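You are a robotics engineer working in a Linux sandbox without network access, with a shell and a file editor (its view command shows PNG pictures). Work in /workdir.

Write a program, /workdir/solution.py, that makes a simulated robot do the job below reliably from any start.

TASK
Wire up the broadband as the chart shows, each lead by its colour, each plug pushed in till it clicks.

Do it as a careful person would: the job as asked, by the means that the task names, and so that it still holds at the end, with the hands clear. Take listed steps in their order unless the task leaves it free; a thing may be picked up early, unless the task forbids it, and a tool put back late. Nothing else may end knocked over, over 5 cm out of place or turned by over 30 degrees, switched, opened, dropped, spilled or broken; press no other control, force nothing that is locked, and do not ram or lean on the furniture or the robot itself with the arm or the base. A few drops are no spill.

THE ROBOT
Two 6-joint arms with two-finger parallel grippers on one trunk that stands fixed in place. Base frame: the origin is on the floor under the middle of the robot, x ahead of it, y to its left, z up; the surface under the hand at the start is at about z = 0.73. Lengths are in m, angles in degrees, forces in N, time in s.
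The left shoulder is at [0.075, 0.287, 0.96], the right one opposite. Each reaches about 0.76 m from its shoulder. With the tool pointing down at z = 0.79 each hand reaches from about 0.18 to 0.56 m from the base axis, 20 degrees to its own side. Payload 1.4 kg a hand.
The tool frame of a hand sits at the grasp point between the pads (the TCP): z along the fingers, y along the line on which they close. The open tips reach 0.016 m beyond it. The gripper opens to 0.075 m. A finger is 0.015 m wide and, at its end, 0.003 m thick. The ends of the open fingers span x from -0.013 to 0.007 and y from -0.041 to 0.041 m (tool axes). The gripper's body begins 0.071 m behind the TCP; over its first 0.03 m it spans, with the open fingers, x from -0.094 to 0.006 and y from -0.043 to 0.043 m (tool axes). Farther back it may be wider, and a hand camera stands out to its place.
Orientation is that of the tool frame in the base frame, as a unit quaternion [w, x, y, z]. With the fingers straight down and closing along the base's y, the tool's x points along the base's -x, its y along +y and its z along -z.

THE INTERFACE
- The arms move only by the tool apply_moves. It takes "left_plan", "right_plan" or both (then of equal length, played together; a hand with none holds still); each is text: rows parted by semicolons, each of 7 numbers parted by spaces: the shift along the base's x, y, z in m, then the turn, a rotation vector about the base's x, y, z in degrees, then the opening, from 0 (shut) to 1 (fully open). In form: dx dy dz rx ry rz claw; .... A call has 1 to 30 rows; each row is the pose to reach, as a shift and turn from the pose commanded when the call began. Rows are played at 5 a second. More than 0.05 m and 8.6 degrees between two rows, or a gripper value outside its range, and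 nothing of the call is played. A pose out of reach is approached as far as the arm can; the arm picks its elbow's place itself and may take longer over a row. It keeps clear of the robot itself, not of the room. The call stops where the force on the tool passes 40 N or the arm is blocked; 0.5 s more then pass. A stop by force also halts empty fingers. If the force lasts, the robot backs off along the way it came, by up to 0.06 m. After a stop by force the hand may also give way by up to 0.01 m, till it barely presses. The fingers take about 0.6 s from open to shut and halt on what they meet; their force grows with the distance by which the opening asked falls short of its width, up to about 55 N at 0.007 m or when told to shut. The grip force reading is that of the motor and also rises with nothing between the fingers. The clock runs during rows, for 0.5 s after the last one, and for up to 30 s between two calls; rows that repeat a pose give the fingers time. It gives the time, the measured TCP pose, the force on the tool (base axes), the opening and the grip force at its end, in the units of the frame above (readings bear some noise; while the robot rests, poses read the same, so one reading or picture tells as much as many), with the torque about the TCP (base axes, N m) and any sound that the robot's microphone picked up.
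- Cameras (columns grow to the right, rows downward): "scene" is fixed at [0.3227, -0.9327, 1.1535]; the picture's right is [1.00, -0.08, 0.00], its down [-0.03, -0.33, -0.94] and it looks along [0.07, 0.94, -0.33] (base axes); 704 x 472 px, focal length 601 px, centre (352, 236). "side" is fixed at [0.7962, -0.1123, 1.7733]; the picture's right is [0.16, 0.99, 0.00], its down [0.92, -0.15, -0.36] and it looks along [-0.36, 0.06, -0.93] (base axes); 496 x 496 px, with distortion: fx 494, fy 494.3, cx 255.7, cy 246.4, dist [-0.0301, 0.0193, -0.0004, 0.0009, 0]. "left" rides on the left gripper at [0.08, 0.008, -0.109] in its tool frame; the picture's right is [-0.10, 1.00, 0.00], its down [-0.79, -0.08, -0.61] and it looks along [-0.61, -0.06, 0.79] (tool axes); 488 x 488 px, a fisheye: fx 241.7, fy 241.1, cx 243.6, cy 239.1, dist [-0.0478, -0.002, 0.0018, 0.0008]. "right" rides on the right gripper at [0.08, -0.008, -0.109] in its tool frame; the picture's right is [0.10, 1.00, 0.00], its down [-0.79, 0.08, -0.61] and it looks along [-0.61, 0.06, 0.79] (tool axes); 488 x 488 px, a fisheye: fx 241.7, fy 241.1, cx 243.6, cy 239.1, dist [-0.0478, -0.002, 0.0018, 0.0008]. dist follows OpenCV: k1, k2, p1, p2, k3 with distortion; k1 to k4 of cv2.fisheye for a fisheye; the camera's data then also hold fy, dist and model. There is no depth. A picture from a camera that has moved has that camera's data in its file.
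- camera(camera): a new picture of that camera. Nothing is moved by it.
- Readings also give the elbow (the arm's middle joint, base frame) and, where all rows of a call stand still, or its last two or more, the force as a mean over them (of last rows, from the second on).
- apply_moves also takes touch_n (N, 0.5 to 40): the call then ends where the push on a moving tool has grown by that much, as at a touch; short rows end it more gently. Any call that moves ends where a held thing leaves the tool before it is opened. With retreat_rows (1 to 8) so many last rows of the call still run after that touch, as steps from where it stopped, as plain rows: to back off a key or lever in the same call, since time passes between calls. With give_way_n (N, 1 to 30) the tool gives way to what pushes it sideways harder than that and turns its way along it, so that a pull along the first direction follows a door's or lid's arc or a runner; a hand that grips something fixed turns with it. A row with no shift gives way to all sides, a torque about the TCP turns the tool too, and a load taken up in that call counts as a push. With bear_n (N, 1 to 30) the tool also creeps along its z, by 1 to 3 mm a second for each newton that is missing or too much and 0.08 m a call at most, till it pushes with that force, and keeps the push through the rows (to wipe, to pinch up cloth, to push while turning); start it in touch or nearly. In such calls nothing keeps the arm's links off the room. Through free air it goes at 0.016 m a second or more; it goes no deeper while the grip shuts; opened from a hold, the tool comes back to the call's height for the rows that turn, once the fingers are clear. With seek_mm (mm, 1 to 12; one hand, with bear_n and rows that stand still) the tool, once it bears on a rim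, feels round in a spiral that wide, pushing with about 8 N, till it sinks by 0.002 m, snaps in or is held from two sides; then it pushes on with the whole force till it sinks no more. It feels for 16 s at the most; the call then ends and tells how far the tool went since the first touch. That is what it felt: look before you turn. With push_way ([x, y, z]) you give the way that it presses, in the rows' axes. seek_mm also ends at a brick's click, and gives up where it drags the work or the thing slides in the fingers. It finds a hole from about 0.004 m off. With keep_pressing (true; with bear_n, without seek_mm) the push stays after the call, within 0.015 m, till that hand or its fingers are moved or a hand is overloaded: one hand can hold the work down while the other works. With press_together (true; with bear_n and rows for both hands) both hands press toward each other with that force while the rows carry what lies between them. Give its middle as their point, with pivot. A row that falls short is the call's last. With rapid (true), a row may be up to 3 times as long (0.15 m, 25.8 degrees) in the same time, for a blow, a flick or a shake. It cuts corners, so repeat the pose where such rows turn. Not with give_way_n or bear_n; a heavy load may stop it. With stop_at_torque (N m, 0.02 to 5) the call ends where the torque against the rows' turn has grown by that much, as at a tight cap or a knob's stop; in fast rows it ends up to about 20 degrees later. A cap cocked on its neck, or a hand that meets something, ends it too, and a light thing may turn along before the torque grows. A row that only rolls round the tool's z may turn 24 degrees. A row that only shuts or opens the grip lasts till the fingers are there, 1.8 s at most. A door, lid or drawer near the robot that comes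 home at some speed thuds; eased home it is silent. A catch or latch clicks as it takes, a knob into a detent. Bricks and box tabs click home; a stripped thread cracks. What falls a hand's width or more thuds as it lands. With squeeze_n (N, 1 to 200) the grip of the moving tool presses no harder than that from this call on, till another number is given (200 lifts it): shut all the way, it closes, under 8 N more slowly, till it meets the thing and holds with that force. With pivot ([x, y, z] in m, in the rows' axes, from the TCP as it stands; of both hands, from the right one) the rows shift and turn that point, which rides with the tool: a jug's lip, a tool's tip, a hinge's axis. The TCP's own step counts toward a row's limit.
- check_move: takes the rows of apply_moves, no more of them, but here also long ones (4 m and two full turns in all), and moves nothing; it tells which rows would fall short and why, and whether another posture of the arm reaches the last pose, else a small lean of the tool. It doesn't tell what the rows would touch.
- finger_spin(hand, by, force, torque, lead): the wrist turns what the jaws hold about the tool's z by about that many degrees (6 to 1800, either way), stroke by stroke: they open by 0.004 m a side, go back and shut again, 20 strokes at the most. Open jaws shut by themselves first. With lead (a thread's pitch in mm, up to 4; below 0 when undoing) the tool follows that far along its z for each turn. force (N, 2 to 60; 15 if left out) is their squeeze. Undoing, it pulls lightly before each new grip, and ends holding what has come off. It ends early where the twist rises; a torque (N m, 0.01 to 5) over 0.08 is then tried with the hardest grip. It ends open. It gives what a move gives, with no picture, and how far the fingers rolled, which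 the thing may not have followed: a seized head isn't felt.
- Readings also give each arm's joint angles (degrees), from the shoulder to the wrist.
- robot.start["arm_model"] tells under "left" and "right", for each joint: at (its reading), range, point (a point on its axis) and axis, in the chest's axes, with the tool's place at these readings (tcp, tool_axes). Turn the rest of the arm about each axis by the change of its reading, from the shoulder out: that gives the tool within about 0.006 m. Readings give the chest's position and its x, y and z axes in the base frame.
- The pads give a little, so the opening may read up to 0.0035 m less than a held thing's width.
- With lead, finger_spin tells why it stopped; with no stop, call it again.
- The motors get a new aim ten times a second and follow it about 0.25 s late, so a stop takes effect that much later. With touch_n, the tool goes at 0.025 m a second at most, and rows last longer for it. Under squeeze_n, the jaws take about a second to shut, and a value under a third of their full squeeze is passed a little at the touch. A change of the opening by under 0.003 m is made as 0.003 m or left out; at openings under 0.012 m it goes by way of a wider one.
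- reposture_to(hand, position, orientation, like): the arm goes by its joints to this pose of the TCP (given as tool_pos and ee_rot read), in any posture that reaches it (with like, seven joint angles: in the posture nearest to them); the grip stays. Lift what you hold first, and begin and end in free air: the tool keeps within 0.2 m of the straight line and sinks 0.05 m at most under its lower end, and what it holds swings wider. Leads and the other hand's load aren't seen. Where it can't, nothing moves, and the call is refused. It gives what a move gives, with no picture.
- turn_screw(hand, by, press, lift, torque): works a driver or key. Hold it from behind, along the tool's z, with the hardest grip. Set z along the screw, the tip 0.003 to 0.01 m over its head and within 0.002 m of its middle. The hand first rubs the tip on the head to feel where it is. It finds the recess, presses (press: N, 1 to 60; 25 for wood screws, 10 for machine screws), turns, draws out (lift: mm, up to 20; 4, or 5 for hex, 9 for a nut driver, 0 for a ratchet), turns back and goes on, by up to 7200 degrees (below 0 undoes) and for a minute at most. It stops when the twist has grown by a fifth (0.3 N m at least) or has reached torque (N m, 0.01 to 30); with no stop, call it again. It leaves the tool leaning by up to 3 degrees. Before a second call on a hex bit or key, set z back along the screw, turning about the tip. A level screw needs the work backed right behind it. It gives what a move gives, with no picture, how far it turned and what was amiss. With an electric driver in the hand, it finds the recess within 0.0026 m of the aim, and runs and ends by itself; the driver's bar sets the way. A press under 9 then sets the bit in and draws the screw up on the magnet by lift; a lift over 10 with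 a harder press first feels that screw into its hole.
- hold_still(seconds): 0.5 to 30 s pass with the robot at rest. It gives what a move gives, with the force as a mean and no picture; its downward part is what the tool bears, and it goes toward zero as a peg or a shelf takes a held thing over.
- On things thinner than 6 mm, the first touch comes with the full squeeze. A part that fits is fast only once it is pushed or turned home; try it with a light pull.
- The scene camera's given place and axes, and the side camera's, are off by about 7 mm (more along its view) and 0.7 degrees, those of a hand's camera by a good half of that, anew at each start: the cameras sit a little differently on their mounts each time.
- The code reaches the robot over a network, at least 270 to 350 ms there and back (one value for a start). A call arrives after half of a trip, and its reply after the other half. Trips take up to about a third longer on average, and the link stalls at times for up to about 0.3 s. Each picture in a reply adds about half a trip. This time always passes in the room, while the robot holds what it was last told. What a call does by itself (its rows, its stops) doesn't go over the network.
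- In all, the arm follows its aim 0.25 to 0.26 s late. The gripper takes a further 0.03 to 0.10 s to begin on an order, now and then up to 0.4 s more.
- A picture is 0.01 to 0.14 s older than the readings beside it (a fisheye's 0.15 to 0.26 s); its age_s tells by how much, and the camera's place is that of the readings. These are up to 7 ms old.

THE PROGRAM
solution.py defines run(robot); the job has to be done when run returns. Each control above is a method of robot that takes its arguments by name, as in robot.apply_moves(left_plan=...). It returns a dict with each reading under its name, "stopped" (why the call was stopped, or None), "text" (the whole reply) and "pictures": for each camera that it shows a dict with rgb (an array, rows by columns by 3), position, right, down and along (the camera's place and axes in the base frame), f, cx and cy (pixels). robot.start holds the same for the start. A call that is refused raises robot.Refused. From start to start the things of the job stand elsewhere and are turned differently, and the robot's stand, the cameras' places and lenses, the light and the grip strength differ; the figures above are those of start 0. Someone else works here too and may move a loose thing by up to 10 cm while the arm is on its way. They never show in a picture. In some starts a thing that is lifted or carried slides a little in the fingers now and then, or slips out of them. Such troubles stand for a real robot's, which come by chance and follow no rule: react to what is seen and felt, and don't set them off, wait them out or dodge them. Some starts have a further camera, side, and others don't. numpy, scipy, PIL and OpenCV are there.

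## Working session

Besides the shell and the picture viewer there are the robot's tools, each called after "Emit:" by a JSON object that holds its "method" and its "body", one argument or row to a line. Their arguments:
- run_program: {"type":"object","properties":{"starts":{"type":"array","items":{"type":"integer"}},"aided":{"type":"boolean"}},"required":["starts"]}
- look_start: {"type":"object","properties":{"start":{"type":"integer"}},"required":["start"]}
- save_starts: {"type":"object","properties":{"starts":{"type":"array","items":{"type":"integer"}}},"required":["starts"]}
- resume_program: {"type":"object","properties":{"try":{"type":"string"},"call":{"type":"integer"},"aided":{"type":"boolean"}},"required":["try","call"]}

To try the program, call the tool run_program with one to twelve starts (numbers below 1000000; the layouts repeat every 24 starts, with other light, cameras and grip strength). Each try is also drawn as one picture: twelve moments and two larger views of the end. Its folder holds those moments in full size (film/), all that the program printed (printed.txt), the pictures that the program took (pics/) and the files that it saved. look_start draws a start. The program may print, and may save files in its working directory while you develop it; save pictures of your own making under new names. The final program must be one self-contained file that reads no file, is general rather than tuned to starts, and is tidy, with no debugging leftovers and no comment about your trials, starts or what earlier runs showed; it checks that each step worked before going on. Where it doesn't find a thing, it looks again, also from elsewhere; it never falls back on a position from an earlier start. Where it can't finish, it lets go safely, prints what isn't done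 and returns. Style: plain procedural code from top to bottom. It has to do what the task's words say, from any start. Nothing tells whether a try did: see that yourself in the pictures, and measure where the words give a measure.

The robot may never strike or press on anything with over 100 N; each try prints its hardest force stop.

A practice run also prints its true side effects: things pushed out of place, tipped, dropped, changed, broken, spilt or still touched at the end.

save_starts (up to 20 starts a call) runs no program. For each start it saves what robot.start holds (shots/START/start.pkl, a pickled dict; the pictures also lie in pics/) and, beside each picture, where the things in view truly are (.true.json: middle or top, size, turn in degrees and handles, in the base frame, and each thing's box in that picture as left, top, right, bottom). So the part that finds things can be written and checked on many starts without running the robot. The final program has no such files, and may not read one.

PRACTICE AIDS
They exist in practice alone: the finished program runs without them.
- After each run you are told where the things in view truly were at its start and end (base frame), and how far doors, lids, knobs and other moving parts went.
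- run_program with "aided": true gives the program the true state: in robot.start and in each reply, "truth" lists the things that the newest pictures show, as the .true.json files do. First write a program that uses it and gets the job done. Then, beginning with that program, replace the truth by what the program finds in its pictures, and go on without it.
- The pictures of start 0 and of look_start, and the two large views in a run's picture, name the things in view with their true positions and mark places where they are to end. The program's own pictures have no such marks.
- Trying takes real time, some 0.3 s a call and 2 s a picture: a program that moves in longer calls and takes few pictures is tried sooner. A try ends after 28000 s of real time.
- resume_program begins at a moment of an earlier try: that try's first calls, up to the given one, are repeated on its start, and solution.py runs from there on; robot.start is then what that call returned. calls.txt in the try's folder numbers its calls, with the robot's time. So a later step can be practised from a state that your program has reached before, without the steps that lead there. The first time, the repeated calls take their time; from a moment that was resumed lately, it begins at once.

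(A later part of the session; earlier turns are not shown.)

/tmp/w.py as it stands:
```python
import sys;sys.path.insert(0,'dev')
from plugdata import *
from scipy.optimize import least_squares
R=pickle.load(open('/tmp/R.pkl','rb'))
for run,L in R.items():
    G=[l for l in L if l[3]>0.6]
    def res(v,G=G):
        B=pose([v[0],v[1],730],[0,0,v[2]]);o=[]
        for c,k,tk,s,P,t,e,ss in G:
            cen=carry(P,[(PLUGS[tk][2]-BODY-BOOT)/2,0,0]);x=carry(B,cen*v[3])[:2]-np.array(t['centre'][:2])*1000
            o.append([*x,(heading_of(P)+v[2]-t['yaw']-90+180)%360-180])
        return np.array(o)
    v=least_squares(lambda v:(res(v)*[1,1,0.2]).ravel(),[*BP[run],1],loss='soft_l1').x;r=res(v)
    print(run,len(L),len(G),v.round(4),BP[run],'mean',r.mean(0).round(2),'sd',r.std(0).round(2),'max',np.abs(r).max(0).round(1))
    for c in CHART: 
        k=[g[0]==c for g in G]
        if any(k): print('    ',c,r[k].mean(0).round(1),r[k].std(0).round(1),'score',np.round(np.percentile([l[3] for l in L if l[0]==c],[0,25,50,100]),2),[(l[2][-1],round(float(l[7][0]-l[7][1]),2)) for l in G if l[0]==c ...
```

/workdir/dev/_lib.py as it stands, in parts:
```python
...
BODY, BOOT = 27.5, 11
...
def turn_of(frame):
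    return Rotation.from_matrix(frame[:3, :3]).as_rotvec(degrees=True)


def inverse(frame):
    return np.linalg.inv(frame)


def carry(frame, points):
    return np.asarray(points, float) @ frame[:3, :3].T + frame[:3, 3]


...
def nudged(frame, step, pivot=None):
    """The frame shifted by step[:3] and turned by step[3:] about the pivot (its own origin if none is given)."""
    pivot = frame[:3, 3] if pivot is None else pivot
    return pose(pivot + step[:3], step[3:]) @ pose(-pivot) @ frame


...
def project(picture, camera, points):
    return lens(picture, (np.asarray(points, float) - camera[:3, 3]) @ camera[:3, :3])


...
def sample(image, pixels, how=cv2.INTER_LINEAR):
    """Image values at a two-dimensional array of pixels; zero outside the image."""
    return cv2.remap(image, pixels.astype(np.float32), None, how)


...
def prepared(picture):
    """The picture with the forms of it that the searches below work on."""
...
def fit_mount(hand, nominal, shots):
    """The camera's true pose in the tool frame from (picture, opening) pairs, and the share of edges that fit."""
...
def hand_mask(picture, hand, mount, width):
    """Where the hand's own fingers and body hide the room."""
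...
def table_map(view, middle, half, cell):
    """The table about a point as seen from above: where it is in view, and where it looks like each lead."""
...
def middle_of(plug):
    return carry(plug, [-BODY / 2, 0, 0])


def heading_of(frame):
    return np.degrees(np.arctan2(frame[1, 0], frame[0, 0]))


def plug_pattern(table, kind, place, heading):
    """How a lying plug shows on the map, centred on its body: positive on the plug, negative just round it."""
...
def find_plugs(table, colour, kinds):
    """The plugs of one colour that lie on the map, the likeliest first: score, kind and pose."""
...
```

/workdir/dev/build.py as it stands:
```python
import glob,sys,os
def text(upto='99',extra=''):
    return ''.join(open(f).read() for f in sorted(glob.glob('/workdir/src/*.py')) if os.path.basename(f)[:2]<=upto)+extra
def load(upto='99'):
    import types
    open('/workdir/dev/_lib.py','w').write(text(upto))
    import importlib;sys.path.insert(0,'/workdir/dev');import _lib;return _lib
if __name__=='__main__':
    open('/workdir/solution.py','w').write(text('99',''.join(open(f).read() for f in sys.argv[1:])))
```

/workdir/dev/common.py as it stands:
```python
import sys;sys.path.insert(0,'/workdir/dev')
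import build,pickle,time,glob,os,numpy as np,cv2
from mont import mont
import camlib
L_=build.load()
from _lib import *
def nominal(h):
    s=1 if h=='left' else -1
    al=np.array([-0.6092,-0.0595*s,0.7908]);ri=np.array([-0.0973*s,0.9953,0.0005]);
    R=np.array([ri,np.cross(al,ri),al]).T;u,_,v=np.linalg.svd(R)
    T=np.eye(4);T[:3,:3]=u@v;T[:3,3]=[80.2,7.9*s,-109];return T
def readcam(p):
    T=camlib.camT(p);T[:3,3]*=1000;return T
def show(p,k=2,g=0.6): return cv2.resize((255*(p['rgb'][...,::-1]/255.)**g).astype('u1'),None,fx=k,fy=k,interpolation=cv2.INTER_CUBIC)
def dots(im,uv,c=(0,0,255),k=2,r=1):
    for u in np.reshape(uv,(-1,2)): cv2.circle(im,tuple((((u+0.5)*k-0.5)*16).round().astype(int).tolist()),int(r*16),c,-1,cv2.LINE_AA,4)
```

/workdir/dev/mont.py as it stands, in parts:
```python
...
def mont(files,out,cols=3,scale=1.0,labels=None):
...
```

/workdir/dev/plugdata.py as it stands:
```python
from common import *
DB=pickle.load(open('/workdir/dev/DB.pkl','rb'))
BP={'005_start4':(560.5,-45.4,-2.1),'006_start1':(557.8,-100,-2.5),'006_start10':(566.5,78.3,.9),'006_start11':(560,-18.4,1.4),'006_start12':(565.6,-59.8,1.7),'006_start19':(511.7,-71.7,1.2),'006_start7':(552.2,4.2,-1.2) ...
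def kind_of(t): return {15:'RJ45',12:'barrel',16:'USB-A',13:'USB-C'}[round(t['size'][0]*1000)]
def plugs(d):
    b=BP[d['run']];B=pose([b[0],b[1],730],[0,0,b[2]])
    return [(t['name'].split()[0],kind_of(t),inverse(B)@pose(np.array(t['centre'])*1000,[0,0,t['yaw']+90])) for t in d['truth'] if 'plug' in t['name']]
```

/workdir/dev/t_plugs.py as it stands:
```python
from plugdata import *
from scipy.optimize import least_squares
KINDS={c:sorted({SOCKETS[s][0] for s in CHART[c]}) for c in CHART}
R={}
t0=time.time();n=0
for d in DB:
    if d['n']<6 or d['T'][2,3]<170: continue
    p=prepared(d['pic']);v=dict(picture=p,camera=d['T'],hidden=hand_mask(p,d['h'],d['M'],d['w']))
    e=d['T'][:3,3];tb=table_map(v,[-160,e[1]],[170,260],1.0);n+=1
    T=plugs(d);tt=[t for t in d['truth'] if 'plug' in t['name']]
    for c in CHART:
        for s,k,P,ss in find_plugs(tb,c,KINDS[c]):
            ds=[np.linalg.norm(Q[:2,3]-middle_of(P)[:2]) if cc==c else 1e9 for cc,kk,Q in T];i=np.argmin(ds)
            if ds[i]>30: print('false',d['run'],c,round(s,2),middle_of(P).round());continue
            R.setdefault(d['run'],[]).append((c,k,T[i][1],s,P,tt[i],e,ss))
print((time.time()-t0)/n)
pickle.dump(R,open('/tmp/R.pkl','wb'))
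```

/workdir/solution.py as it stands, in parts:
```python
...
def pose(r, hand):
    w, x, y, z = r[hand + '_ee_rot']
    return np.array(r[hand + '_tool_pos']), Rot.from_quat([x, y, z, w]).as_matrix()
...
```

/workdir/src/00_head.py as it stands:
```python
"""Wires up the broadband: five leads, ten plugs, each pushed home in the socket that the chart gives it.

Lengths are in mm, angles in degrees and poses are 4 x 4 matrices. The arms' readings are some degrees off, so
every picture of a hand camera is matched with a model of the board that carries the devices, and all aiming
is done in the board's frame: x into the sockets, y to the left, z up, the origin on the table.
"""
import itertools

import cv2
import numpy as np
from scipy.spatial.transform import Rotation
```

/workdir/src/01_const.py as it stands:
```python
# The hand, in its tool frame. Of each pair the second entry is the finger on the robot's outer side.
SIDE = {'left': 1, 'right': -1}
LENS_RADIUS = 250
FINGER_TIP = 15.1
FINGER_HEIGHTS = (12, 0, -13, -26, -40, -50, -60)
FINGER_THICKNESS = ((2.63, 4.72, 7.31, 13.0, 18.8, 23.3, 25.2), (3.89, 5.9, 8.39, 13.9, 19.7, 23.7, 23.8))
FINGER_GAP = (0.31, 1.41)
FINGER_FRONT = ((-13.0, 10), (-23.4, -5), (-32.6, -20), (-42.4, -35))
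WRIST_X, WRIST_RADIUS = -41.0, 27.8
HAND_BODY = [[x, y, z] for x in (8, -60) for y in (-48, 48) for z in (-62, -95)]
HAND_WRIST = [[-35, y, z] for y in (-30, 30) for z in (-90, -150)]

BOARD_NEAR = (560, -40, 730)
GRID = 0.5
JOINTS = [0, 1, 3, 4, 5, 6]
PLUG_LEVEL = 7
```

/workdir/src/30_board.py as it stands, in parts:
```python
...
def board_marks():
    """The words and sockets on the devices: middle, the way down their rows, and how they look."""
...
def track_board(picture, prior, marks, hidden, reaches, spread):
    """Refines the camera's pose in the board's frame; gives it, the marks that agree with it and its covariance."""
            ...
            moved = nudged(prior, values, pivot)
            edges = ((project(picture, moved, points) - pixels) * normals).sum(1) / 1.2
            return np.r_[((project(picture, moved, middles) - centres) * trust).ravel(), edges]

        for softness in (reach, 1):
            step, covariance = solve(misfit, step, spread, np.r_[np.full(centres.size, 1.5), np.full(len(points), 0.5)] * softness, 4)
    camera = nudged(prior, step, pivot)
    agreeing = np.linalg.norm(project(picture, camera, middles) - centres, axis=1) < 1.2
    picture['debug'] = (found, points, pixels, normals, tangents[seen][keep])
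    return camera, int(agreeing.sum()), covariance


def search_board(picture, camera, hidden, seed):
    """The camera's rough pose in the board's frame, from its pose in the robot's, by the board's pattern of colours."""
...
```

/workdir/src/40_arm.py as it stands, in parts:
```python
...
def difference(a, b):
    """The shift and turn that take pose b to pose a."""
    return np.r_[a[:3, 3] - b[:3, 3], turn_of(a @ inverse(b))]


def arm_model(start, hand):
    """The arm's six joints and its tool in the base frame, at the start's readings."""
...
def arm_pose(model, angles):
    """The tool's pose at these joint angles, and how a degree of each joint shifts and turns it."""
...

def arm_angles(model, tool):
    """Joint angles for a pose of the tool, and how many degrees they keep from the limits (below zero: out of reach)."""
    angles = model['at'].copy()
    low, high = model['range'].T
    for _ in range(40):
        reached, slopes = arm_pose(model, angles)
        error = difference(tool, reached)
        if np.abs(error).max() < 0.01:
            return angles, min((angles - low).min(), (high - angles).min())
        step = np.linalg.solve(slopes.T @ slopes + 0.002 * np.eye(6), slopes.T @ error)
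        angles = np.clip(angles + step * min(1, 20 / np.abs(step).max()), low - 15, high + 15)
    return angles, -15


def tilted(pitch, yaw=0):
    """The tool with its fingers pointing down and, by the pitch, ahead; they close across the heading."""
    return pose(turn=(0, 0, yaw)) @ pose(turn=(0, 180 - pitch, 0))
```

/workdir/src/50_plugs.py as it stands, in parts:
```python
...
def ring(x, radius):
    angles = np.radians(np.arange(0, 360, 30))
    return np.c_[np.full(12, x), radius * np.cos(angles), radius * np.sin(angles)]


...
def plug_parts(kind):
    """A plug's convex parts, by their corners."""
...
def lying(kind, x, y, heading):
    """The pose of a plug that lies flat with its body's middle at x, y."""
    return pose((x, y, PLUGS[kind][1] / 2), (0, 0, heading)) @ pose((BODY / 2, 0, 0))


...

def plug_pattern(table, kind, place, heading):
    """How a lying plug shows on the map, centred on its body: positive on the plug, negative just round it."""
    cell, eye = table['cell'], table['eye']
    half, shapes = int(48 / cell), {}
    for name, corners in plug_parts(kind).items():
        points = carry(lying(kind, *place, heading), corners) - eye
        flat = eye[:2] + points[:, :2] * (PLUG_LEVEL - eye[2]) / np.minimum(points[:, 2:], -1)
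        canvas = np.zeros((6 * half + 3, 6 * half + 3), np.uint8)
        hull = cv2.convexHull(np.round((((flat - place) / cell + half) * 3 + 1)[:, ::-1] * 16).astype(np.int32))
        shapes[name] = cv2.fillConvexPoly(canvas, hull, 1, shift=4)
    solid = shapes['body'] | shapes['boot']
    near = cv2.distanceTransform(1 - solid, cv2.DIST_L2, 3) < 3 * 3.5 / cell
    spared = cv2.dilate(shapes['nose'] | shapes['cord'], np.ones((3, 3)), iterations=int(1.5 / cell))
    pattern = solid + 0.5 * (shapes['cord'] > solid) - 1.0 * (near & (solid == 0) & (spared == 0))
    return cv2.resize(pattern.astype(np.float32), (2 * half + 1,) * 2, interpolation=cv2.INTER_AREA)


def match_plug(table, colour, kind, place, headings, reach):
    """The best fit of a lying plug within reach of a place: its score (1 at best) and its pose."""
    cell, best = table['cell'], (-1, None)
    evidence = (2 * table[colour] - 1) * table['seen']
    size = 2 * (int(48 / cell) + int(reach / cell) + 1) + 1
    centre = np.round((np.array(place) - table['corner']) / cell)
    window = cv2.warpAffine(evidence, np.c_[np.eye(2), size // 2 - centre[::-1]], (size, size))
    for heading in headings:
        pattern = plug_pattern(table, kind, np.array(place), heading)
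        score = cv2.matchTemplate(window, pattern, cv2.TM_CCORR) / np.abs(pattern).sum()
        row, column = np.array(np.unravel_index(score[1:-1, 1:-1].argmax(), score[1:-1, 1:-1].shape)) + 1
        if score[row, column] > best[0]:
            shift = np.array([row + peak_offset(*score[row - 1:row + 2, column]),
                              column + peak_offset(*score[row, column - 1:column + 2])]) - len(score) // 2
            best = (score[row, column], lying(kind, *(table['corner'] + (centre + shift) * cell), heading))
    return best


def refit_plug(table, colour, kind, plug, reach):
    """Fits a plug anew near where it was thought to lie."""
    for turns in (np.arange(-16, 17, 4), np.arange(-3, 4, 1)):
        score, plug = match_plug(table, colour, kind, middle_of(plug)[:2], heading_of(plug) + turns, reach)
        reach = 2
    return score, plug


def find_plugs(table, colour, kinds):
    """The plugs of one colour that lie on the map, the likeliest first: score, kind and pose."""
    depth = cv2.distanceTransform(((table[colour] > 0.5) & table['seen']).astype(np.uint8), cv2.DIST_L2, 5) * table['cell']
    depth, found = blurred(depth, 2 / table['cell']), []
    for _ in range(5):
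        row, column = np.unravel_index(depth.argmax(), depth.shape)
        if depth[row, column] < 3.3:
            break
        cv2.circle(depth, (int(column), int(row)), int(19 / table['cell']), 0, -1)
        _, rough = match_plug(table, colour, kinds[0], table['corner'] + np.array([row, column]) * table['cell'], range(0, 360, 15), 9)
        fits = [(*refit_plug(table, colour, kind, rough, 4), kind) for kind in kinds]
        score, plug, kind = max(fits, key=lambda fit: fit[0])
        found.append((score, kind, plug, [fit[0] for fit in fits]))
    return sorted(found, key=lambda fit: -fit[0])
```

```bash
cd /workdir; python - <<'E'
s=open('dev/plugdata.py').read()
import re
s=re.sub(r"BP=\{.*\}\n","BP={'005_start4':(561.4,-30.1,0),'006_start1':(561.4,-80,0),'006_start10':(561.2,70,0),'006_start11':(561.4,-30.2,0),'006_start12':(561.3,-80.3,0),'006_start19':(511.3,-80.2,0),'006_start7':(561.2,20,0)}\n",s)
open('dev/plugdata.py','w').write(s)
E
cat > /tmp/v.py <<'E'
import sys;sys.path.insert(0,'dev')
from plugdata import *
KINDS={c:sorted({SOCKETS[s][0] for s in CHART[c]}) for c in CHART}
ims=[];lab=[];rng=np.random.default_rng(0);cnt={}
for j in rng.permutation(len(DB)):
    d=DB[j]
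    if d['n']<6 or d['T'][2,3]<170: continue
    p=prepared(d['pic']);v=dict(picture=p,camera=d['T'],hidden=hand_mask(p,d['h'],d['M'],d['w']))
    e=d['T'][:3,3];tb=table_map(v,[-160,e[1]],[170,260],1.0)
    T=plugs(d)
    for c in CHART:
        for s,k,P,ss in find_plugs(tb,c,KINDS[c]):
            ds=[np.linalg.norm(Q[:2,3]-middle_of(P)[:2]) if cc==c else 1e9 for cc,kk,Q in T];i=np.argmin(ds)
            if ds[i]>30: continue
            if (T[i][2][:3,0]@P[:3,0]<0 or k!=T[i][1]) and cnt.setdefault(c,0)<6:
                cnt[c]+=1
                m=middle_of(P);X=np.stack(np.broadcast_arrays(np.arange(-48,48.1,1)[:,None]+m[0],np.arange(-48,48.1,1)[None]+m[1],7),-1)
                rgb=sample(p['rgb'],project(p,d['T'],X))[...,::-1]
                mm=sample(tb[c]*tb['seen'],(X[...,:2]-tb['corner'])[...,::-1])
                pt=plug_pattern(tb,k,m[:2],heading_of(P))
                ims.append(cv2.resize(np.hstack([rgb,np.dstack([np.clip(-pt,0,1)*255,mm*255,np.clip(pt,0,1)*255]).astype('u1')]),None,fx=2.3,fy=2.3));lab.append('%s %.2f'%(k,s))
    if len(ims)>=24: break
mont(ims[:24],'view/a.png',4,1,lab)
E
python /tmp/v.py
```

```text
(no output)
```

View /workdir/view/a.png

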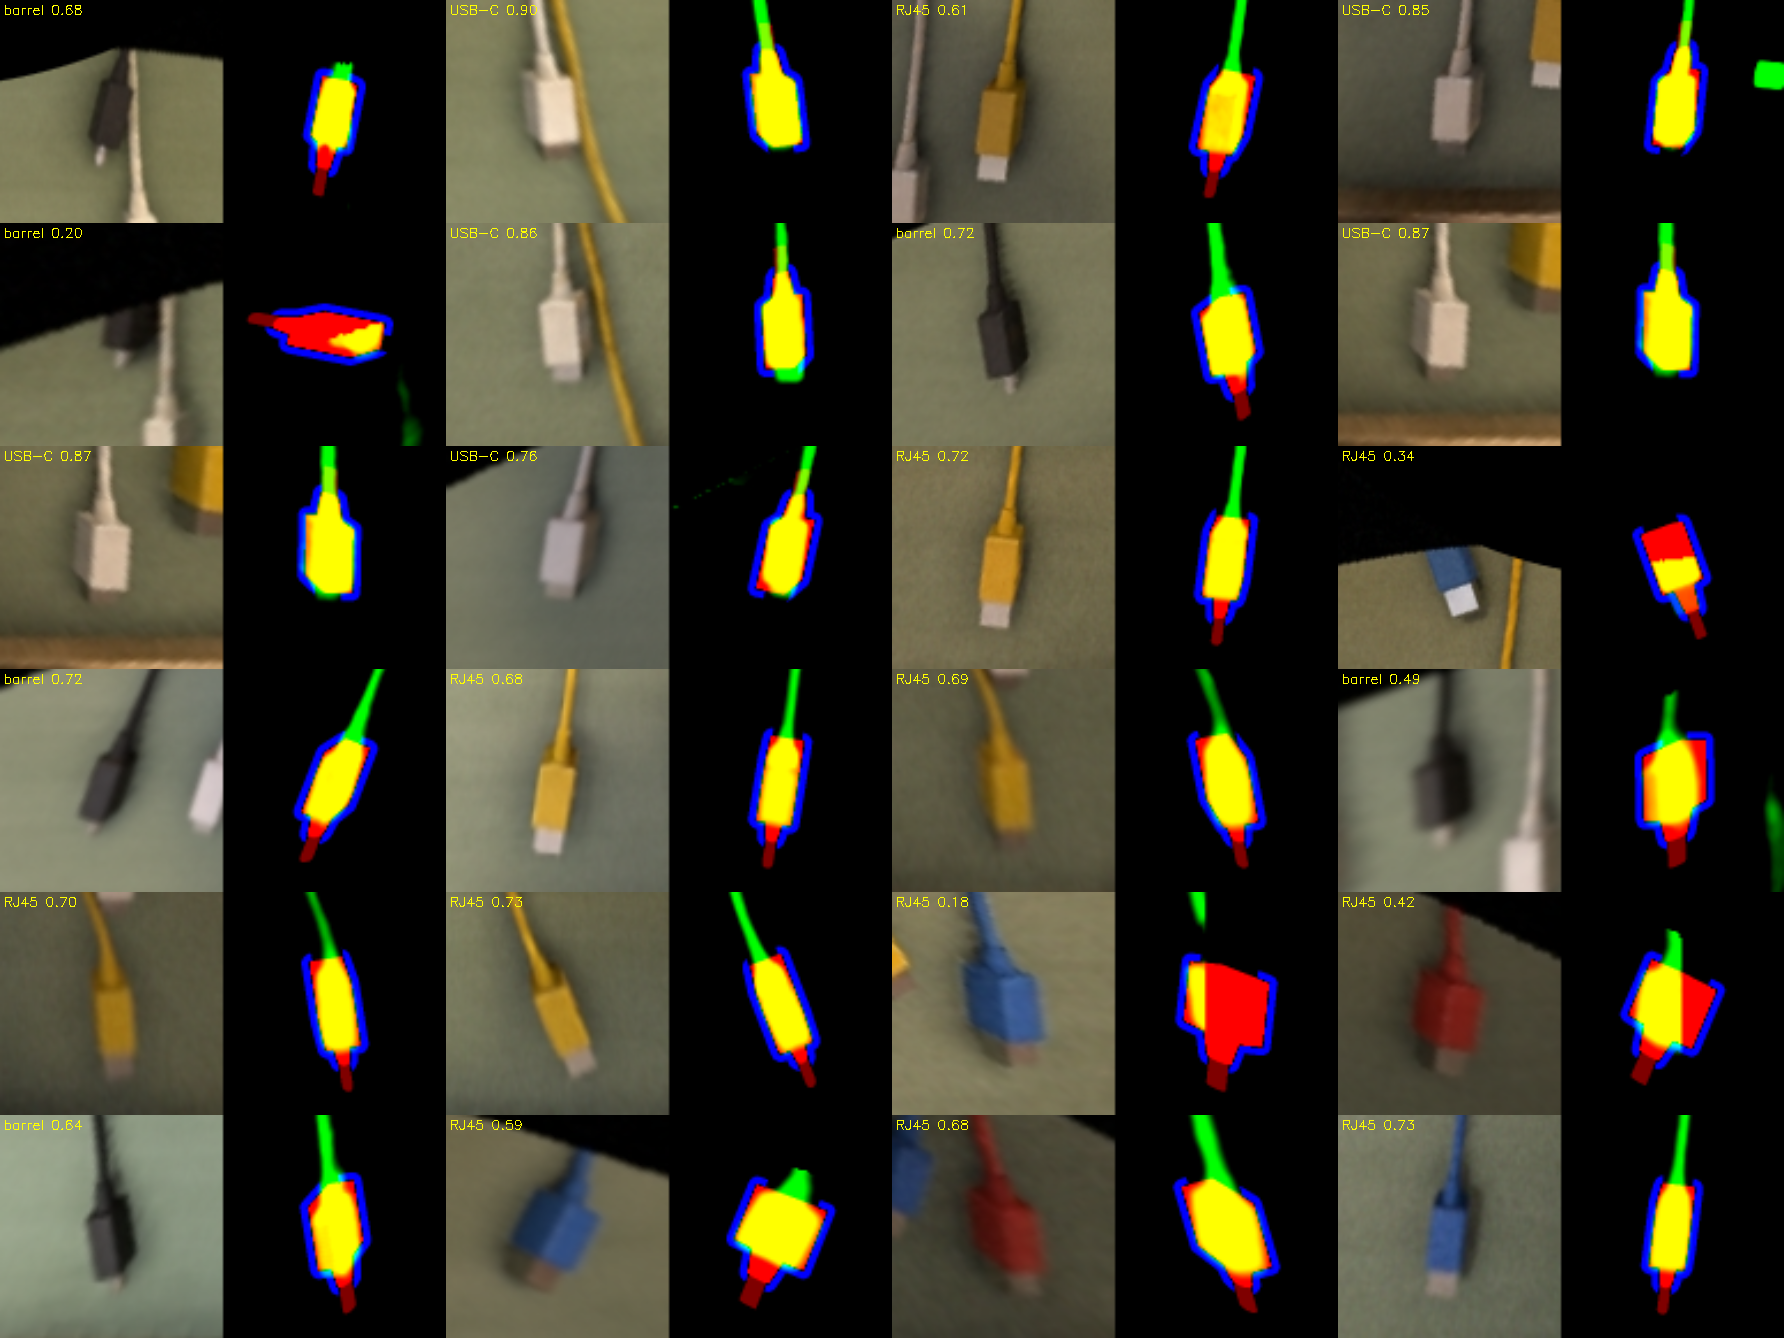

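```bash
cd /workdir; python - <<'E'
s=open('src/50_plugs.py').read()
a=s.index('def plug_pattern');b=s.index('def match_plug')
s=s[:a]+'''def plug_pattern(table, colour, kind, place, heading):
    """How a lying plug shows on the map, centred on its body: positive on the plug, negative just round it."""
    cell, eye = table['cell'], table['eye']
    half, parts, shapes = int(48 / cell), plug_parts(kind), {}
    parts['top'] = parts['body'][parts['body'][:, 2] > 0]
    parts['ahead'] = np.r_[ring(PLUGS[kind][2] + 5, 4), ring(PLUGS[kind][2] + 16, 4)]
    for name, corners in parts.items():
        points = carry(lying(kind, *place, heading), corners) - eye
        flat = eye[:2] + points[:, :2] * (PLUG_LEVEL - eye[2]) / np.minimum(points[:, 2:], -1)
        canvas = np.zeros((6 * half + 3, 6 * half + 3), np.uint8)
        hull = cv2.convexHull(np.round((((flat - place) / cell + half) * 3 + 1)[:, ::-1] * 16).astype(np.int32))
        shapes[name] = cv2.fillConvexPoly(canvas, hull, 1, shift=4)
    white = colour == 'white'
    pattern = -1.0 * (cv2.distanceTransform(1 - (shapes['body'] | shapes['boot']), cv2.DIST_L2, 3) < 3 * 3.5 / cell)
    pattern[shapes['ahead'] > 0] = -0.5
    pattern[cv2.dilate(shapes['nose'] * white | shapes['cord'], np.ones((3, 3)), iterations=int(3 / cell)) > 0] = 0
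    for name, weight in (('cord', 0.5), ('body', 0.1 if white else 0.7), ('boot', 1), ('top', 1)):
        pattern[shapes[name] > 0] = weight
    return cv2.resize(pattern.astype(np.float32), (2 * half + 1,) * 2, interpolation=cv2.INTER_AREA)


'''+s[b:]
s=s.replace("plug_pattern(table, kind, np.array(place)","plug_pattern(table, colour, kind, np.array(place)")
s=s.replace("""        fits = [(*refit_plug(table, colour, kind, rough, 4), kind) for kind in kinds]
""","""        ends = [refit_plug(table, colour, kinds[0], way, 6) for way in (rough, nudged(rough, np.array([0, 0, 0, 0, 0, 180]), middle_of(rough)))]
        rough = max(ends, key=lambda fit: fit[0])[1]
        fits = [(*refit_plug(table, colour, kind, rough, 4), kind) for kind in kinds]
""")
open('src/50_plugs.py','w').write(s)
E
sed -i "s/if ds\[i\]>30: print/if ds[i]>30 and s<0.4: continue\n            if ds[i]>30: print/" dev/t_plugs.py; python dev/t_plugs.py; python /tmp/w.py
```

```text
false 005_start4 black 0.4 [-13. 134.   6.]
false 005_start4 black 0.4 [-13. 134.   6.]
1.4639271259307862
005_start4 147 138 [561.3199 -30.0922   0.0085   1.0014] (561.4, -30.1, 0) mean [ 0.15 -0.04 -0.03] sd [1.05 0.77 1.77] max [3.2 2.6 5. ]
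     red [0.1 0.4 0.8] [0.6 0.2 1. ] score [0.58 0.86 0.89 0.93] []
     yellow [-0.2  0.1 -0.4] [0.9 0.3 2.4] score [0.42 0.74 0.79 0.89] []
     blue [-0.2 -0.3  0.3] [0.3 0.4 1.2] score [0.71 0.87 0.9  0.93] []
     black [-0.3  0.2 -0.6] [0.6 1.  1.4] score [0.43 0.73 0.78 0.82] []
     white [ 1.6 -0.6  0.3] [1.  1.2 1.3] score [0.29 0.87 0.93 0.98] [('A', -0.03), ('A', -0.03), ('A', -0.04), ('A', -0.04), ('C', -0.12), ('A', 0.06), ('A', 0.06), ('C', -0.11)]
006_start1 76 72 [561.4298 -79.6636  -0.0359   1.0001] (561.4, -80, 0) mean [ 0.09  0.05 -0.45] sd [0.81 1.2  1.42] max [3.2 4.  4. ]
     red [0.2 0.5 0.3] [0.3 0.2 1.6] score [0.57 0.88 0.89 0.92] []
     yellow [-0.4 -0.8 -0.9] [0.5 0.6 0.8] score [0.17 0.8  0.85 0.91] []
     blue [-0.   0.1 -0.2] [0.5 0.3 1.8] score [0.22 0.81 0.87 0.92] []
     black [-0.3  1.5 -0.3] [0.3 1.5 1.1] score [0.66 0.8  0.86 0.9 ] []
     white [ 1.5 -0.6 -0.8] [0.8 1.2 1.4] score [0.77 0.86 0.92 0.94] [('A', -0.03), ('A', 0.1), ('C', -0.12), ('C', -0.13), ('C', -0.13), ('A', 0.03), ('A', 0.03), ('A', 0.11)]
006_start7 68 66 [560.6519  19.9351  -0.1061   0.9992] (561.2, 20, 0) mean [ 0.   -0.03  0.71] sd [1.18 1.03 1.93] max [2.5 3.5 6.9]
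     red [0.5 0.2 2. ] [0.2 0.1 0.6] score [0.88 0.88 0.88 0.92] []
     yellow [-1.2  0.4  1.6] [0.7 0.5 2.2] score [0.69 0.82 0.83 0.88] []
     blue [-0.1 -0.4 -0.3] [0.5 0.2 1.2] score [0.84 0.88 0.9  0.92] []
     black [-0.7  0.3 -0.2] [0.7 0.6 0.9] score [0.43 0.76 0.8  0.89] []
     white [ 1.3 -0.4  0.5] [0.7 1.7 2.1] score [0.77 0.84 0.9  0.96] [('A', -0.03), ('A', -0.03), ('A', -0.02), ('A', -0.02), ('A', -0.02), ('C', -0.12), ('C', -0.12), ('A', 0.12)]
006_start10 63 59 [560.65    70.1421  -0.1967   1.0012] (561.2, 70, 0) mean [ 0.01 -0.05  0.16] sd [1.03 0.82 1.53] max [3.4 1.7 4.8]
     red [ 0.7 -0.2  0.7] [0.5 1.1 1. ] score [0.81 0.81 0.83 0.9 ] []
     yellow [-1.1 -0.6  0.3] [0.6 0.5 1.6] score [0.48 0.7  0.81 0.86] []
     blue [-0.3  0.7  0.6] [0.4 0.4 1.3] score [0.72 0.86 0.87 0.89] []
     black [0.5 0.9 1.8] [0.  0.1 0. ] score [0.28 0.46 0.67 0.82] []
     white [ 0.8 -0.1 -0.7] [0.9 0.7 1.5] score [0.33 0.89 0.92 0.97] [('A', -0.02), ('C', -0.09), ('A', -0.02), ('A', -0.02), ('C', -0.07), ('A', 0.14), ('A', 0.14), ('C', -0.15)]
006_start11 69 62 [561.5365 -30.337    0.0761   1.0017] (561.4, -30.2, 0) mean [0.28 0.01 0.12] sd [1.4  0.95 1.84] max [4.7 3.  5.1]
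     red [-0.   0.6  0.9] [0.4 0.2 1.5] score [0.78 0.85 0.88 0.93] []
     yellow [-0.2  0.2  0.9] [0.8 0.5 2.4] score [0.43 0.76 0.82 0.86] []
     blue [-0.2 -0.5 -0.2] [0.4 0.3 1.2] score [0.37 0.83 0.87 0.89] []
     black [-0.7  0.3 -1.3] [0.3 0.6 0.7] score [0.41 0.81 0.84 0.86] []
     white [ 3.  -0.5 -0.3] [1.1 1.9 1.1] score [0.3  0.79 0.87 0.94] [('A', -0.04), ('A', 0.04), ('C', -0.16), ('C', -0.08), ('A', -0.01), ('A', -0.01), ('C', -0.17), ('A', 0.01)]
006_start12 57 54 [560.8273 -80.7053  -0.0647   0.9995] (561.3, -80.3, 0) mean [ 0.05 -0.08 -0.03] sd [1.29 1.01 2.18] max [3.3 4.  5.1]
     red [0.5 0.1 0.9] [0.7 0.4 0.8] score [0.35 0.75 0.91 0.92] []
     yellow [-1.2 -0.3  0.2] [0.8 0.3 2.5] score [0.69 0.78 0.79 0.87] []
     blue [0.  0.4 0.5] [0.6 0.3 2.3] score [0.53 0.79 0.86 0.9 ] []
     black [ 0.   1.2 -1.7] [0.3 0.6 1.8] score [0.7  0.83 0.84 0.88] []
     white [ 2.2 -1.7 -1.2] [0.7 1.3 0.9] score [0.82 0.89 0.9  0.94] [('A', -0.02), ('A', 0.11), ('C', -0.14), ('A', 0.0), ('C', -0.15), ('A', 0.13), ('C', -0.15), ('A', -0.02)]
006_start19 53 50 [511.1307 -80.3179  -0.0845   1.001 ] (511.3, -80.2, 0) mean [ 0.05 -0.09 -0.38] sd [1.22 0.98 1.92] max [2.7 3.  6.1]
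     red [ 0.2 -0.1 -0.2] [0.3 0.1 1.3] score [0.89 0.91 0.92 0.93] []
     yellow [-1.2  0.4  0.4] [0.6 0.5 1.9] score [0.77 0.82 0.86 0.89] []
     blue [ 0.5 -0.5  0.9] [0. 0. 0.] score [0.38 0.39 0.58 0.88] []
     black [-0.3  0.8 -2.3] [1.  0.7 2.1] score [0.63 0.8  0.84 0.88] []
     white [ 1.6 -1.  -0.9] [0.6 1.3 1.7] score [0.86 0.89 0.91 0.95] [('A', -0.03), ('A', -0.03), ('A', 0.17), ('A', 0.17), ('C', -0.14), ('A', 0.04), ('A', 0.04), ('C', -0.1)]
```

```bash
cd /workdir; cat >> src/01_const.py <<'E'
FULL_OPENING = 75
E
cat > src/60_rig.py <<'E'


# ---------------------------------------------------------------- moving and looking

def read_tool(reading, hand):
    w, x, y, z = reading[hand + '_ee_rot']
    return pose(np.array(reading[hand + '_tool_pos']) * 1000, Rotation.from_quat([x, y, z, w]).as_rotvec(degrees=True))


def read_camera(picture):
    axes = Rotation.from_matrix(np.transpose([picture['right'], picture['down'], picture['along']]))
    return pose(np.array(picture['position']) * 1000, axes.as_rotvec(degrees=True))


def read_width(rig, hand):
    return rig.reading[hand + '_grip_width'] * 1000


def read_force(rig, hand):
    return np.array(rig.reading[hand + '_contact_force'])


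def new_rig(robot):
    """All that the program knows of the robot. The errors are the board's pose and both arms' joint offsets."""
    start = robot.start
    return SimpleNamespace(
        robot=robot, reading=start, marks=board_marks(),
        models={hand: arm_model(start, hand) for hand in SIDE},
        openings={hand: read_width(SimpleNamespace(reading=start), hand) for hand in SIDE},
        mounts={hand: inverse(read_tool(start, hand)) @ read_camera(start['pictures'][hand]) for hand in SIDE},
        errors=np.zeros(16), doubt=np.diag(np.square([60, 120, 3, 2] + [2, 0.6, 0.8, 2.5, 2, 3] * 2)).astype(float),
        drifts={hand: np.zeros(6) for hand in SIDE})


def board_pose(errors):
    return pose(BOARD_NEAR + errors[:3], (0, 0, errors[3]))


def offsets_of(errors, hand):
    return errors[4:10] if hand == 'left' else errors[10:]


def modelled_tool(rig, hand, errors):
    model, angles = rig.models[hand], np.array(rig.reading[hand + '_joint angles'])[JOINTS]
    error = arm_pose(model, angles + offsets_of(errors, hand))[0] @ inverse(arm_pose(model, angles)[0])
    return inverse(board_pose(errors)) @ error @ read_tool(rig.reading, hand)


def tool_now(rig, hand):
    """Where the tool truly is, in the board's frame."""
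    return nudged(modelled_tool(rig, hand, rig.errors), rig.drifts[hand])


def reading_for(rig, hand, goal):
    """The pose to be read when the tool is truly at the goal, and the joints' margin there."""
    model = rig.models[hand]
    tool = board_pose(rig.errors) @ nudged(goal, -rig.drifts[hand])
    angles, margin = arm_angles(model, tool, offsets_of(rig.errors, hand))
    return arm_pose(model, angles)[0] @ inverse(arm_pose(model, angles + offsets_of(rig.errors, hand))[0]) @ tool, margin


def learn(rig, hand, tool):
    """Takes a measured pose of the tool into the errors; what they leave unexplained holds for the next moves."""
    errors, noise = rig.errors, np.diag(np.square([1.2, 1.2, 1.2, 0.3, 0.3, 0.3]))
    for _ in range(3):
        modelled = modelled_tool(rig, hand, errors)
        slopes = np.array([difference(modelled_tool(rig, hand, errors + 0.01 * e), modelled) for e in np.eye(16)]).T / 0.01
        gain = rig.doubt @ slopes.T @ np.linalg.inv(slopes @ rig.doubt @ slopes.T + noise)
        errors = rig.errors + gain @ (difference(tool, modelled) + slopes @ (errors - rig.errors))
    rig.errors = errors
    rig.doubt = rig.doubt - gain @ slopes @ rig.doubt + np.diag([0] * 4 + [0.001] * 12)
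    rig.drifts[hand] = difference(tool, modelled_tool(rig, hand, errors))


def play(rig, hand, steps, **options):
    """Plays rows of shift and turn at the hand's opening; gives why the call was stopped, if it was."""
    claw = np.clip(rig.openings[hand] / FULL_OPENING, 0, 1)
    plan = ';'.join(' '.join('%.5f' % v for v in [*step[:3] / 1000, *step[3:], claw]) for step in np.array(steps, float))
    rig.reading = rig.robot.apply_moves(**{hand + '_plan': plan}, **options)
    return rig.reading['stopped']


def shift(rig, hand, step, pace=30, **options):
    """Moves the hand by a shift and turn in the robot's axes, at so many mm a row."""
    rows = int(np.clip(np.ceil(max(np.linalg.norm(step[:3]) / pace, np.linalg.norm(step[3:]) / 6)), 1, 28))
    return play(rig, hand, [step * min(row / rows, 1) for row in range(1, rows + 2)], **options)


def move(rig, hand, goal, within=None, pace=30, **options):
    """Moves the tool straight to a pose in the board's frame, and on till it reads within so many mm of it."""
    aim = reading_for(rig, hand, goal)[0]
    for attempt in range(5 if within else 1):
        step = difference(aim, read_tool(rig.reading, hand))
        if attempt and np.linalg.norm(step * [1, 1, 1, 0.7, 0.7, 0.7]) < within:
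            break
        stopped = shift(rig, hand, step, pace, **options)
        if stopped:
            return stopped
    return None


def set_grip(rig, hand, opening, **options):
    rig.openings[hand] = opening
    play(rig, hand, np.zeros((2, 6)), **options)


def snap(rig, hand):
    return prepared(rig.robot.camera(camera=hand)['pictures'][hand])


def look(rig, hand, reaches=(8, 3, 2)):
    """A picture with its camera's pose in the board's frame, corrected by the board wherever that shows."""
    picture, mount = snap(rig, hand), rig.mounts[hand]
    hidden = hand_mask(picture, hand, mount, read_width(rig, hand))
    prior = tool_now(rig, hand) @ mount
    camera, marks, covariance = track_board(picture, prior, rig.marks, hidden, reaches, [3, 3, 3, 0.7, 0.7, 0.7])
    if marks >= 3:
        learn(rig, hand, camera @ inverse(mount))
    return {'picture': picture, 'camera': camera if marks >= 3 else prior, 'marks': marks, 'covariance': covariance,
            'hidden': cv2.dilate(hidden.astype(np.uint8), np.ones((5, 5))) > 0}


def calibrate(rig, hand):
    """Finds how the hand's camera sits on its mount, then where the board is."""
    side, shots = SIDE[hand], []
    for opening in (FULL_OPENING, 45, 15):
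        rig.openings[hand] = opening
        shift(rig, hand, difference(pose((335, 190 * side - 30, 850)) @ tilted(0), read_tool(rig.reading, hand)))
        set_grip(rig, hand, opening)
        shots.append((snap(rig, hand), read_width(rig, hand)))
    rig.mounts[hand], share = fit_mount(hand, rig.mounts[hand], shots)
    rig.openings[hand] = FULL_OPENING
    for attempt, (y, z) in enumerate([(150, 900), (80, 920), (220, 920), (150, 950)]):
        shift(rig, hand, difference(pose((420, y * side - 30, z)) @ tilted(30), read_tool(rig.reading, hand)))
        picture, mount = snap(rig, hand), rig.mounts[hand]
        hidden = hand_mask(picture, hand, mount, read_width(rig, hand))
        rough = search_board(picture, read_tool(rig.reading, hand) @ mount, hidden, attempt)
        camera, marks, _ = track_board(picture, rough, rig.marks, hidden, (12, 6, 3, 2), [30, 30, 30, 5, 5, 5])
        if marks >= 10:
            learn(rig, hand, camera @ inverse(mount))
            return True
    return False
E
python - <<'E'
s=open('/workdir/src/40_arm.py').read()
s=s.replace('def arm_angles(model, tool):','def arm_angles(model, tool, offsets=0):').replace("reached, slopes = arm_pose(model, angles)","reached, slopes = arm_pose(model, angles + offsets)")
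open('/workdir/src/40_arm.py','w').write(s)
s=open('/workdir/src/00_head.py').read()
s=s.replace("import itertools\n","import itertools\nfrom types import SimpleNamespace\n")
open('/workdir/src/00_head.py','w').write(s)
s=open('/workdir/src/30_board.py').read()
s=s.replace("    picture['debug'] = (found, points, pixels, normals, tangents[seen][keep])\n","")
open('/workdir/src/30_board.py','w').write(s)
E
cat > dev/hooks.py <<'E'


# ================= development hooks
import pickle, time, os, sys, traceback
np.set_printoptions(precision=2, suppress=True, linewidth=220)
LOG=[];TXT=open('log.txt','w');CALLS=[0]
def say(*a):
    print('[%d]'%CALLS[0],*a,file=TXT,flush=True)
_look,_play,_snap=look,play,snap
LAST={}
def snap(rig,hand):
    r=rig.robot.camera(camera=hand);CALLS[0]+=1;LAST['truth']=r.get('truth');LAST['raw']=r['pictures'][hand]
    return prepared(r['pictures'][hand])
def look(rig,hand,*a,tag='',**k):
    before=tool_now(rig,hand);v=_look(rig,hand,*a,**k);now=tool_now(rig,hand)
    tag=tag or sys._getframe(1).f_code.co_name
    say('LOOK #%d'%len(LOG),tag,hand,'marks',v['marks'],'tool',now[:3,3],'corr',difference(now,before),'sd',np.sqrt(np.diag(v['covariance'])))
    LOG.append(dict(call=CALLS[0],tag=tag,h=hand,pic=LAST['raw'],truth=LAST['truth'],T=v['camera'],M=rig.mounts[hand].copy(),w=read_width(rig,hand),n=v['marks'],r={k:x for k,x in rig.reading.items() if k not in('pictures','truth','arm_model')},state=state_of(rig)))
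    v['log']=LOG[-1]
    return v
def state_of(rig):
    import copy
    return copy.deepcopy({k:x for k,x in vars(rig).items() if k not in('robot','reading','marks')})
def play(rig,hand,steps,**o):
    a=read_tool(rig.reading,hand);s=_play(rig,hand,steps,**o);CALLS[0]+=1;r=rig.reading
    extra=[l for l in r['text'].split('\n') if not l.startswith(('left','right','time_s','chest'))]
    say(' ',sys._getframe(1).f_code.co_name,hand[0],len(steps),np.array(steps[-1],float),'short',np.array(steps[-1])-difference(read_tool(r,hand),a),'F',read_force(rig,hand),'w %.1f/%.0f g%.0f'%(read_width(rig,hand),rig.openings[hand],r[hand+'_grip_force']),o or '',extra or '')
    return s
def dump(): pickle.dump(LOG,open('log.pkl','wb'))
def truth_plugs(B):
    return [(t['name'].split()[0],carry(inverse(B),np.array(t['centre'])*1000),t.get('yaw'),t.get('tilt'),t['size'],t.get('foot_top_z')) for t in LAST['truth'] or [] if 'plug' in t['name']]
def resume(robot,run,index):
    rig=new_rig(robot) if 'arm_model' in robot.start and 'left' in robot.start.get('pictures',{}) else SimpleNamespace(robot=robot,reading=robot.start,marks=board_marks())
    e=pickle.load(open('/workdir/runs/%s/log.pkl'%run,'rb'))[index];vars(rig).update(e['state']);CALLS[0]=e['call']
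    if 'left_tool_pos' not in robot.start: rig.reading=e['r']
    return rig
E
cat > dev/e1.py <<'E'
TB=pose((561.4,-80,730))
def tell(colour,near):
    t=[x for x in truth_plugs(TB) if x[0]==colour]
    if t: say('   truth',min(t,key=lambda x:np.linalg.norm(x[1]-near)))
def grasp_pose(plug,kind,pitch,clear=1.2):
    low=7*np.sin(np.radians(pitch))+FINGER_TIP*np.cos(np.radians(pitch))
    g=plug@pose((-19,0,0))@tilted(pitch);g[2,3]=low+clear;return g
def run(robot):
    rig=new_rig(robot)
    try:
        for h in ('right','left'):
            say(calibrate(rig,h),rig.errors,rig.mounts[h][:3,3])
            if h=='right': move(rig,h,pose((-200,-300,200))@tilted(25))
        h='left'
        move(rig,h,pose((-180,300,200))@tilted(28));v=look(rig,h)
        F=find_plugs(table_map(v,[-160,300],[170,200],1.0),'red',['RJ45']);say([(f[0],middle_of(f[2])) for f in F])
        plug=max([f[2] for f in F if f[0]>0.6],key=lambda p:p[1,3]);kind='RJ45'
        rig.openings[h]=40
        for up in (45,14,0):
            g=grasp_pose(plug,kind,35);move(rig,h,pose((0,0,up))@g,0.7,15 if up<20 else 30);v=look(rig,h,tag='approach')
            s,p=refit_plug(table_map(v,middle_of(plug),[70,70],0.5),'red',kind,plug,10);say('plug',s,middle_of(p),heading_of(p));tell('red',middle_of(p))
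            if up: plug=p
        set_grip(rig,h,0);v=look(rig,h,tag='shut');tell('red',middle_of(plug))
        held=inverse(tool_now(rig,h))@plug
        def report(tag):
            v=look(rig,h,tag=tag);p=tool_now(rig,h)@held;c=carry(p,[(12-BODY-BOOT)/2,0,0]);say('   held',c,turn_of(p));tell('red',c);return p
        move(rig,h,pose((0,0,45))@tool_now(rig,h),None,15);report('lifted')
        S=pose((0,320,46))
        for d in (40,20,15):
            move(rig,h,S@pose((-d,0,0))@inverse(held),0.4);report('before')
        move(rig,h,S@pose((-6,0,0))@inverse(held),None,2,touch_n=8);report('touch')
        for f in (8,15,25):
            play(rig,h,np.zeros((8,6)),bear_n=f,push_way=[1,0,0]);say(rig.reading['text']);report('bear')
        set_grip(rig,h,30);report('open')
        move(rig,h,pose((-30,0,40))@tool_now(rig,h));look(rig,h,tag='away');tell('red',S[:3,3])
    except Exception: say(traceback.format_exc())
    dump()
E
python dev/build.py dev/hooks.py dev/e1.py; python -c "import ast;ast.parse(open('solution.py').read())"
```

```text
(no output)
```

Emit:
{"method": "run_program", "body": {
  "starts": [1],
  "aided": true
}}

```text
start 1: the program ran to its end; ended at 87 s after 68 calls; force stops 0; side effects: none; picture: runs/007_start1/film.png
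truly, at the start (base frame, m): yellow lead middle [0.351, -0.116, 0.732]; yellow plug middle [0.423, -0.005, 0.736], turned -54.0 degrees; yellow plug middle [0.479, -0.083, 0.736], turned -54.0 degrees; blue lead middle [0.321, 0.086, 0.732]; blue plug middle [0.436, 0.151, 0.736], turned -82.0 degrees; blue plug middle [0.45, 0.056, 0.736], turned -82.0 degrees; black lead middle [0.337, -0.332, 0.733]; black plug middle [0.449, -0.27, 0.736], turned -85.0 degrees; black plug middle [0.466, -0.366, 0.736], turned -85.0 degrees; red lead middle [0.32, 0.262, 0.732]; red plug middle [0.449, 0.29, 0.736], turned -99.0 degrees; red plug middle [0.433, 0.195, 0.736], turned -99.0 degrees; white lead middle [0.361, -0.282, 0.732]; white plug middle [0.482, -0.232, 0.735], turned -89.0 degrees; white plug middle [0.482, -0.328, 0.734], turned -89.0 degrees
truly, at the end (base frame, m): yellow lead middle [0.351, -0.116, 0.732]; yellow plug middle [0.423, -0.005, 0.736], turned -54.0 degrees; yellow plug middle [0.479, -0.083, 0.736], turned -54.0 degrees; blue lead middle [0.321, 0.086, 0.732]; blue plug middle [0.436, 0.151, 0.736], turned -82.0 degrees; blue plug middle [0.45, 0.056, 0.736], turned -82.0 degrees; black lead middle [0.337, -0.332, 0.733]; black plug middle [0.449, -0.27, 0.736], turned -85.0 degrees; black plug middle [0.466, -0.366, 0.736], turned -85.0 degrees; red lead middle [0.383, 0.26, 0.744]; red plug middle [0.542, 0.24, 0.777], turned -90.0 degrees; red plug middle [0.434, 0.194, 0.736], turned -95.0 degrees; white lead middle [0.361, -0.282, 0.732]; white plug middle [0.482, -0.232, 0.735], turned -89.0 degrees; white plug middle [0.482, -0.328, 0.734], turned -89.0 degrees; thumb nut middle [0.33, -0.65, 0.741], turned -90.0 degrees
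```

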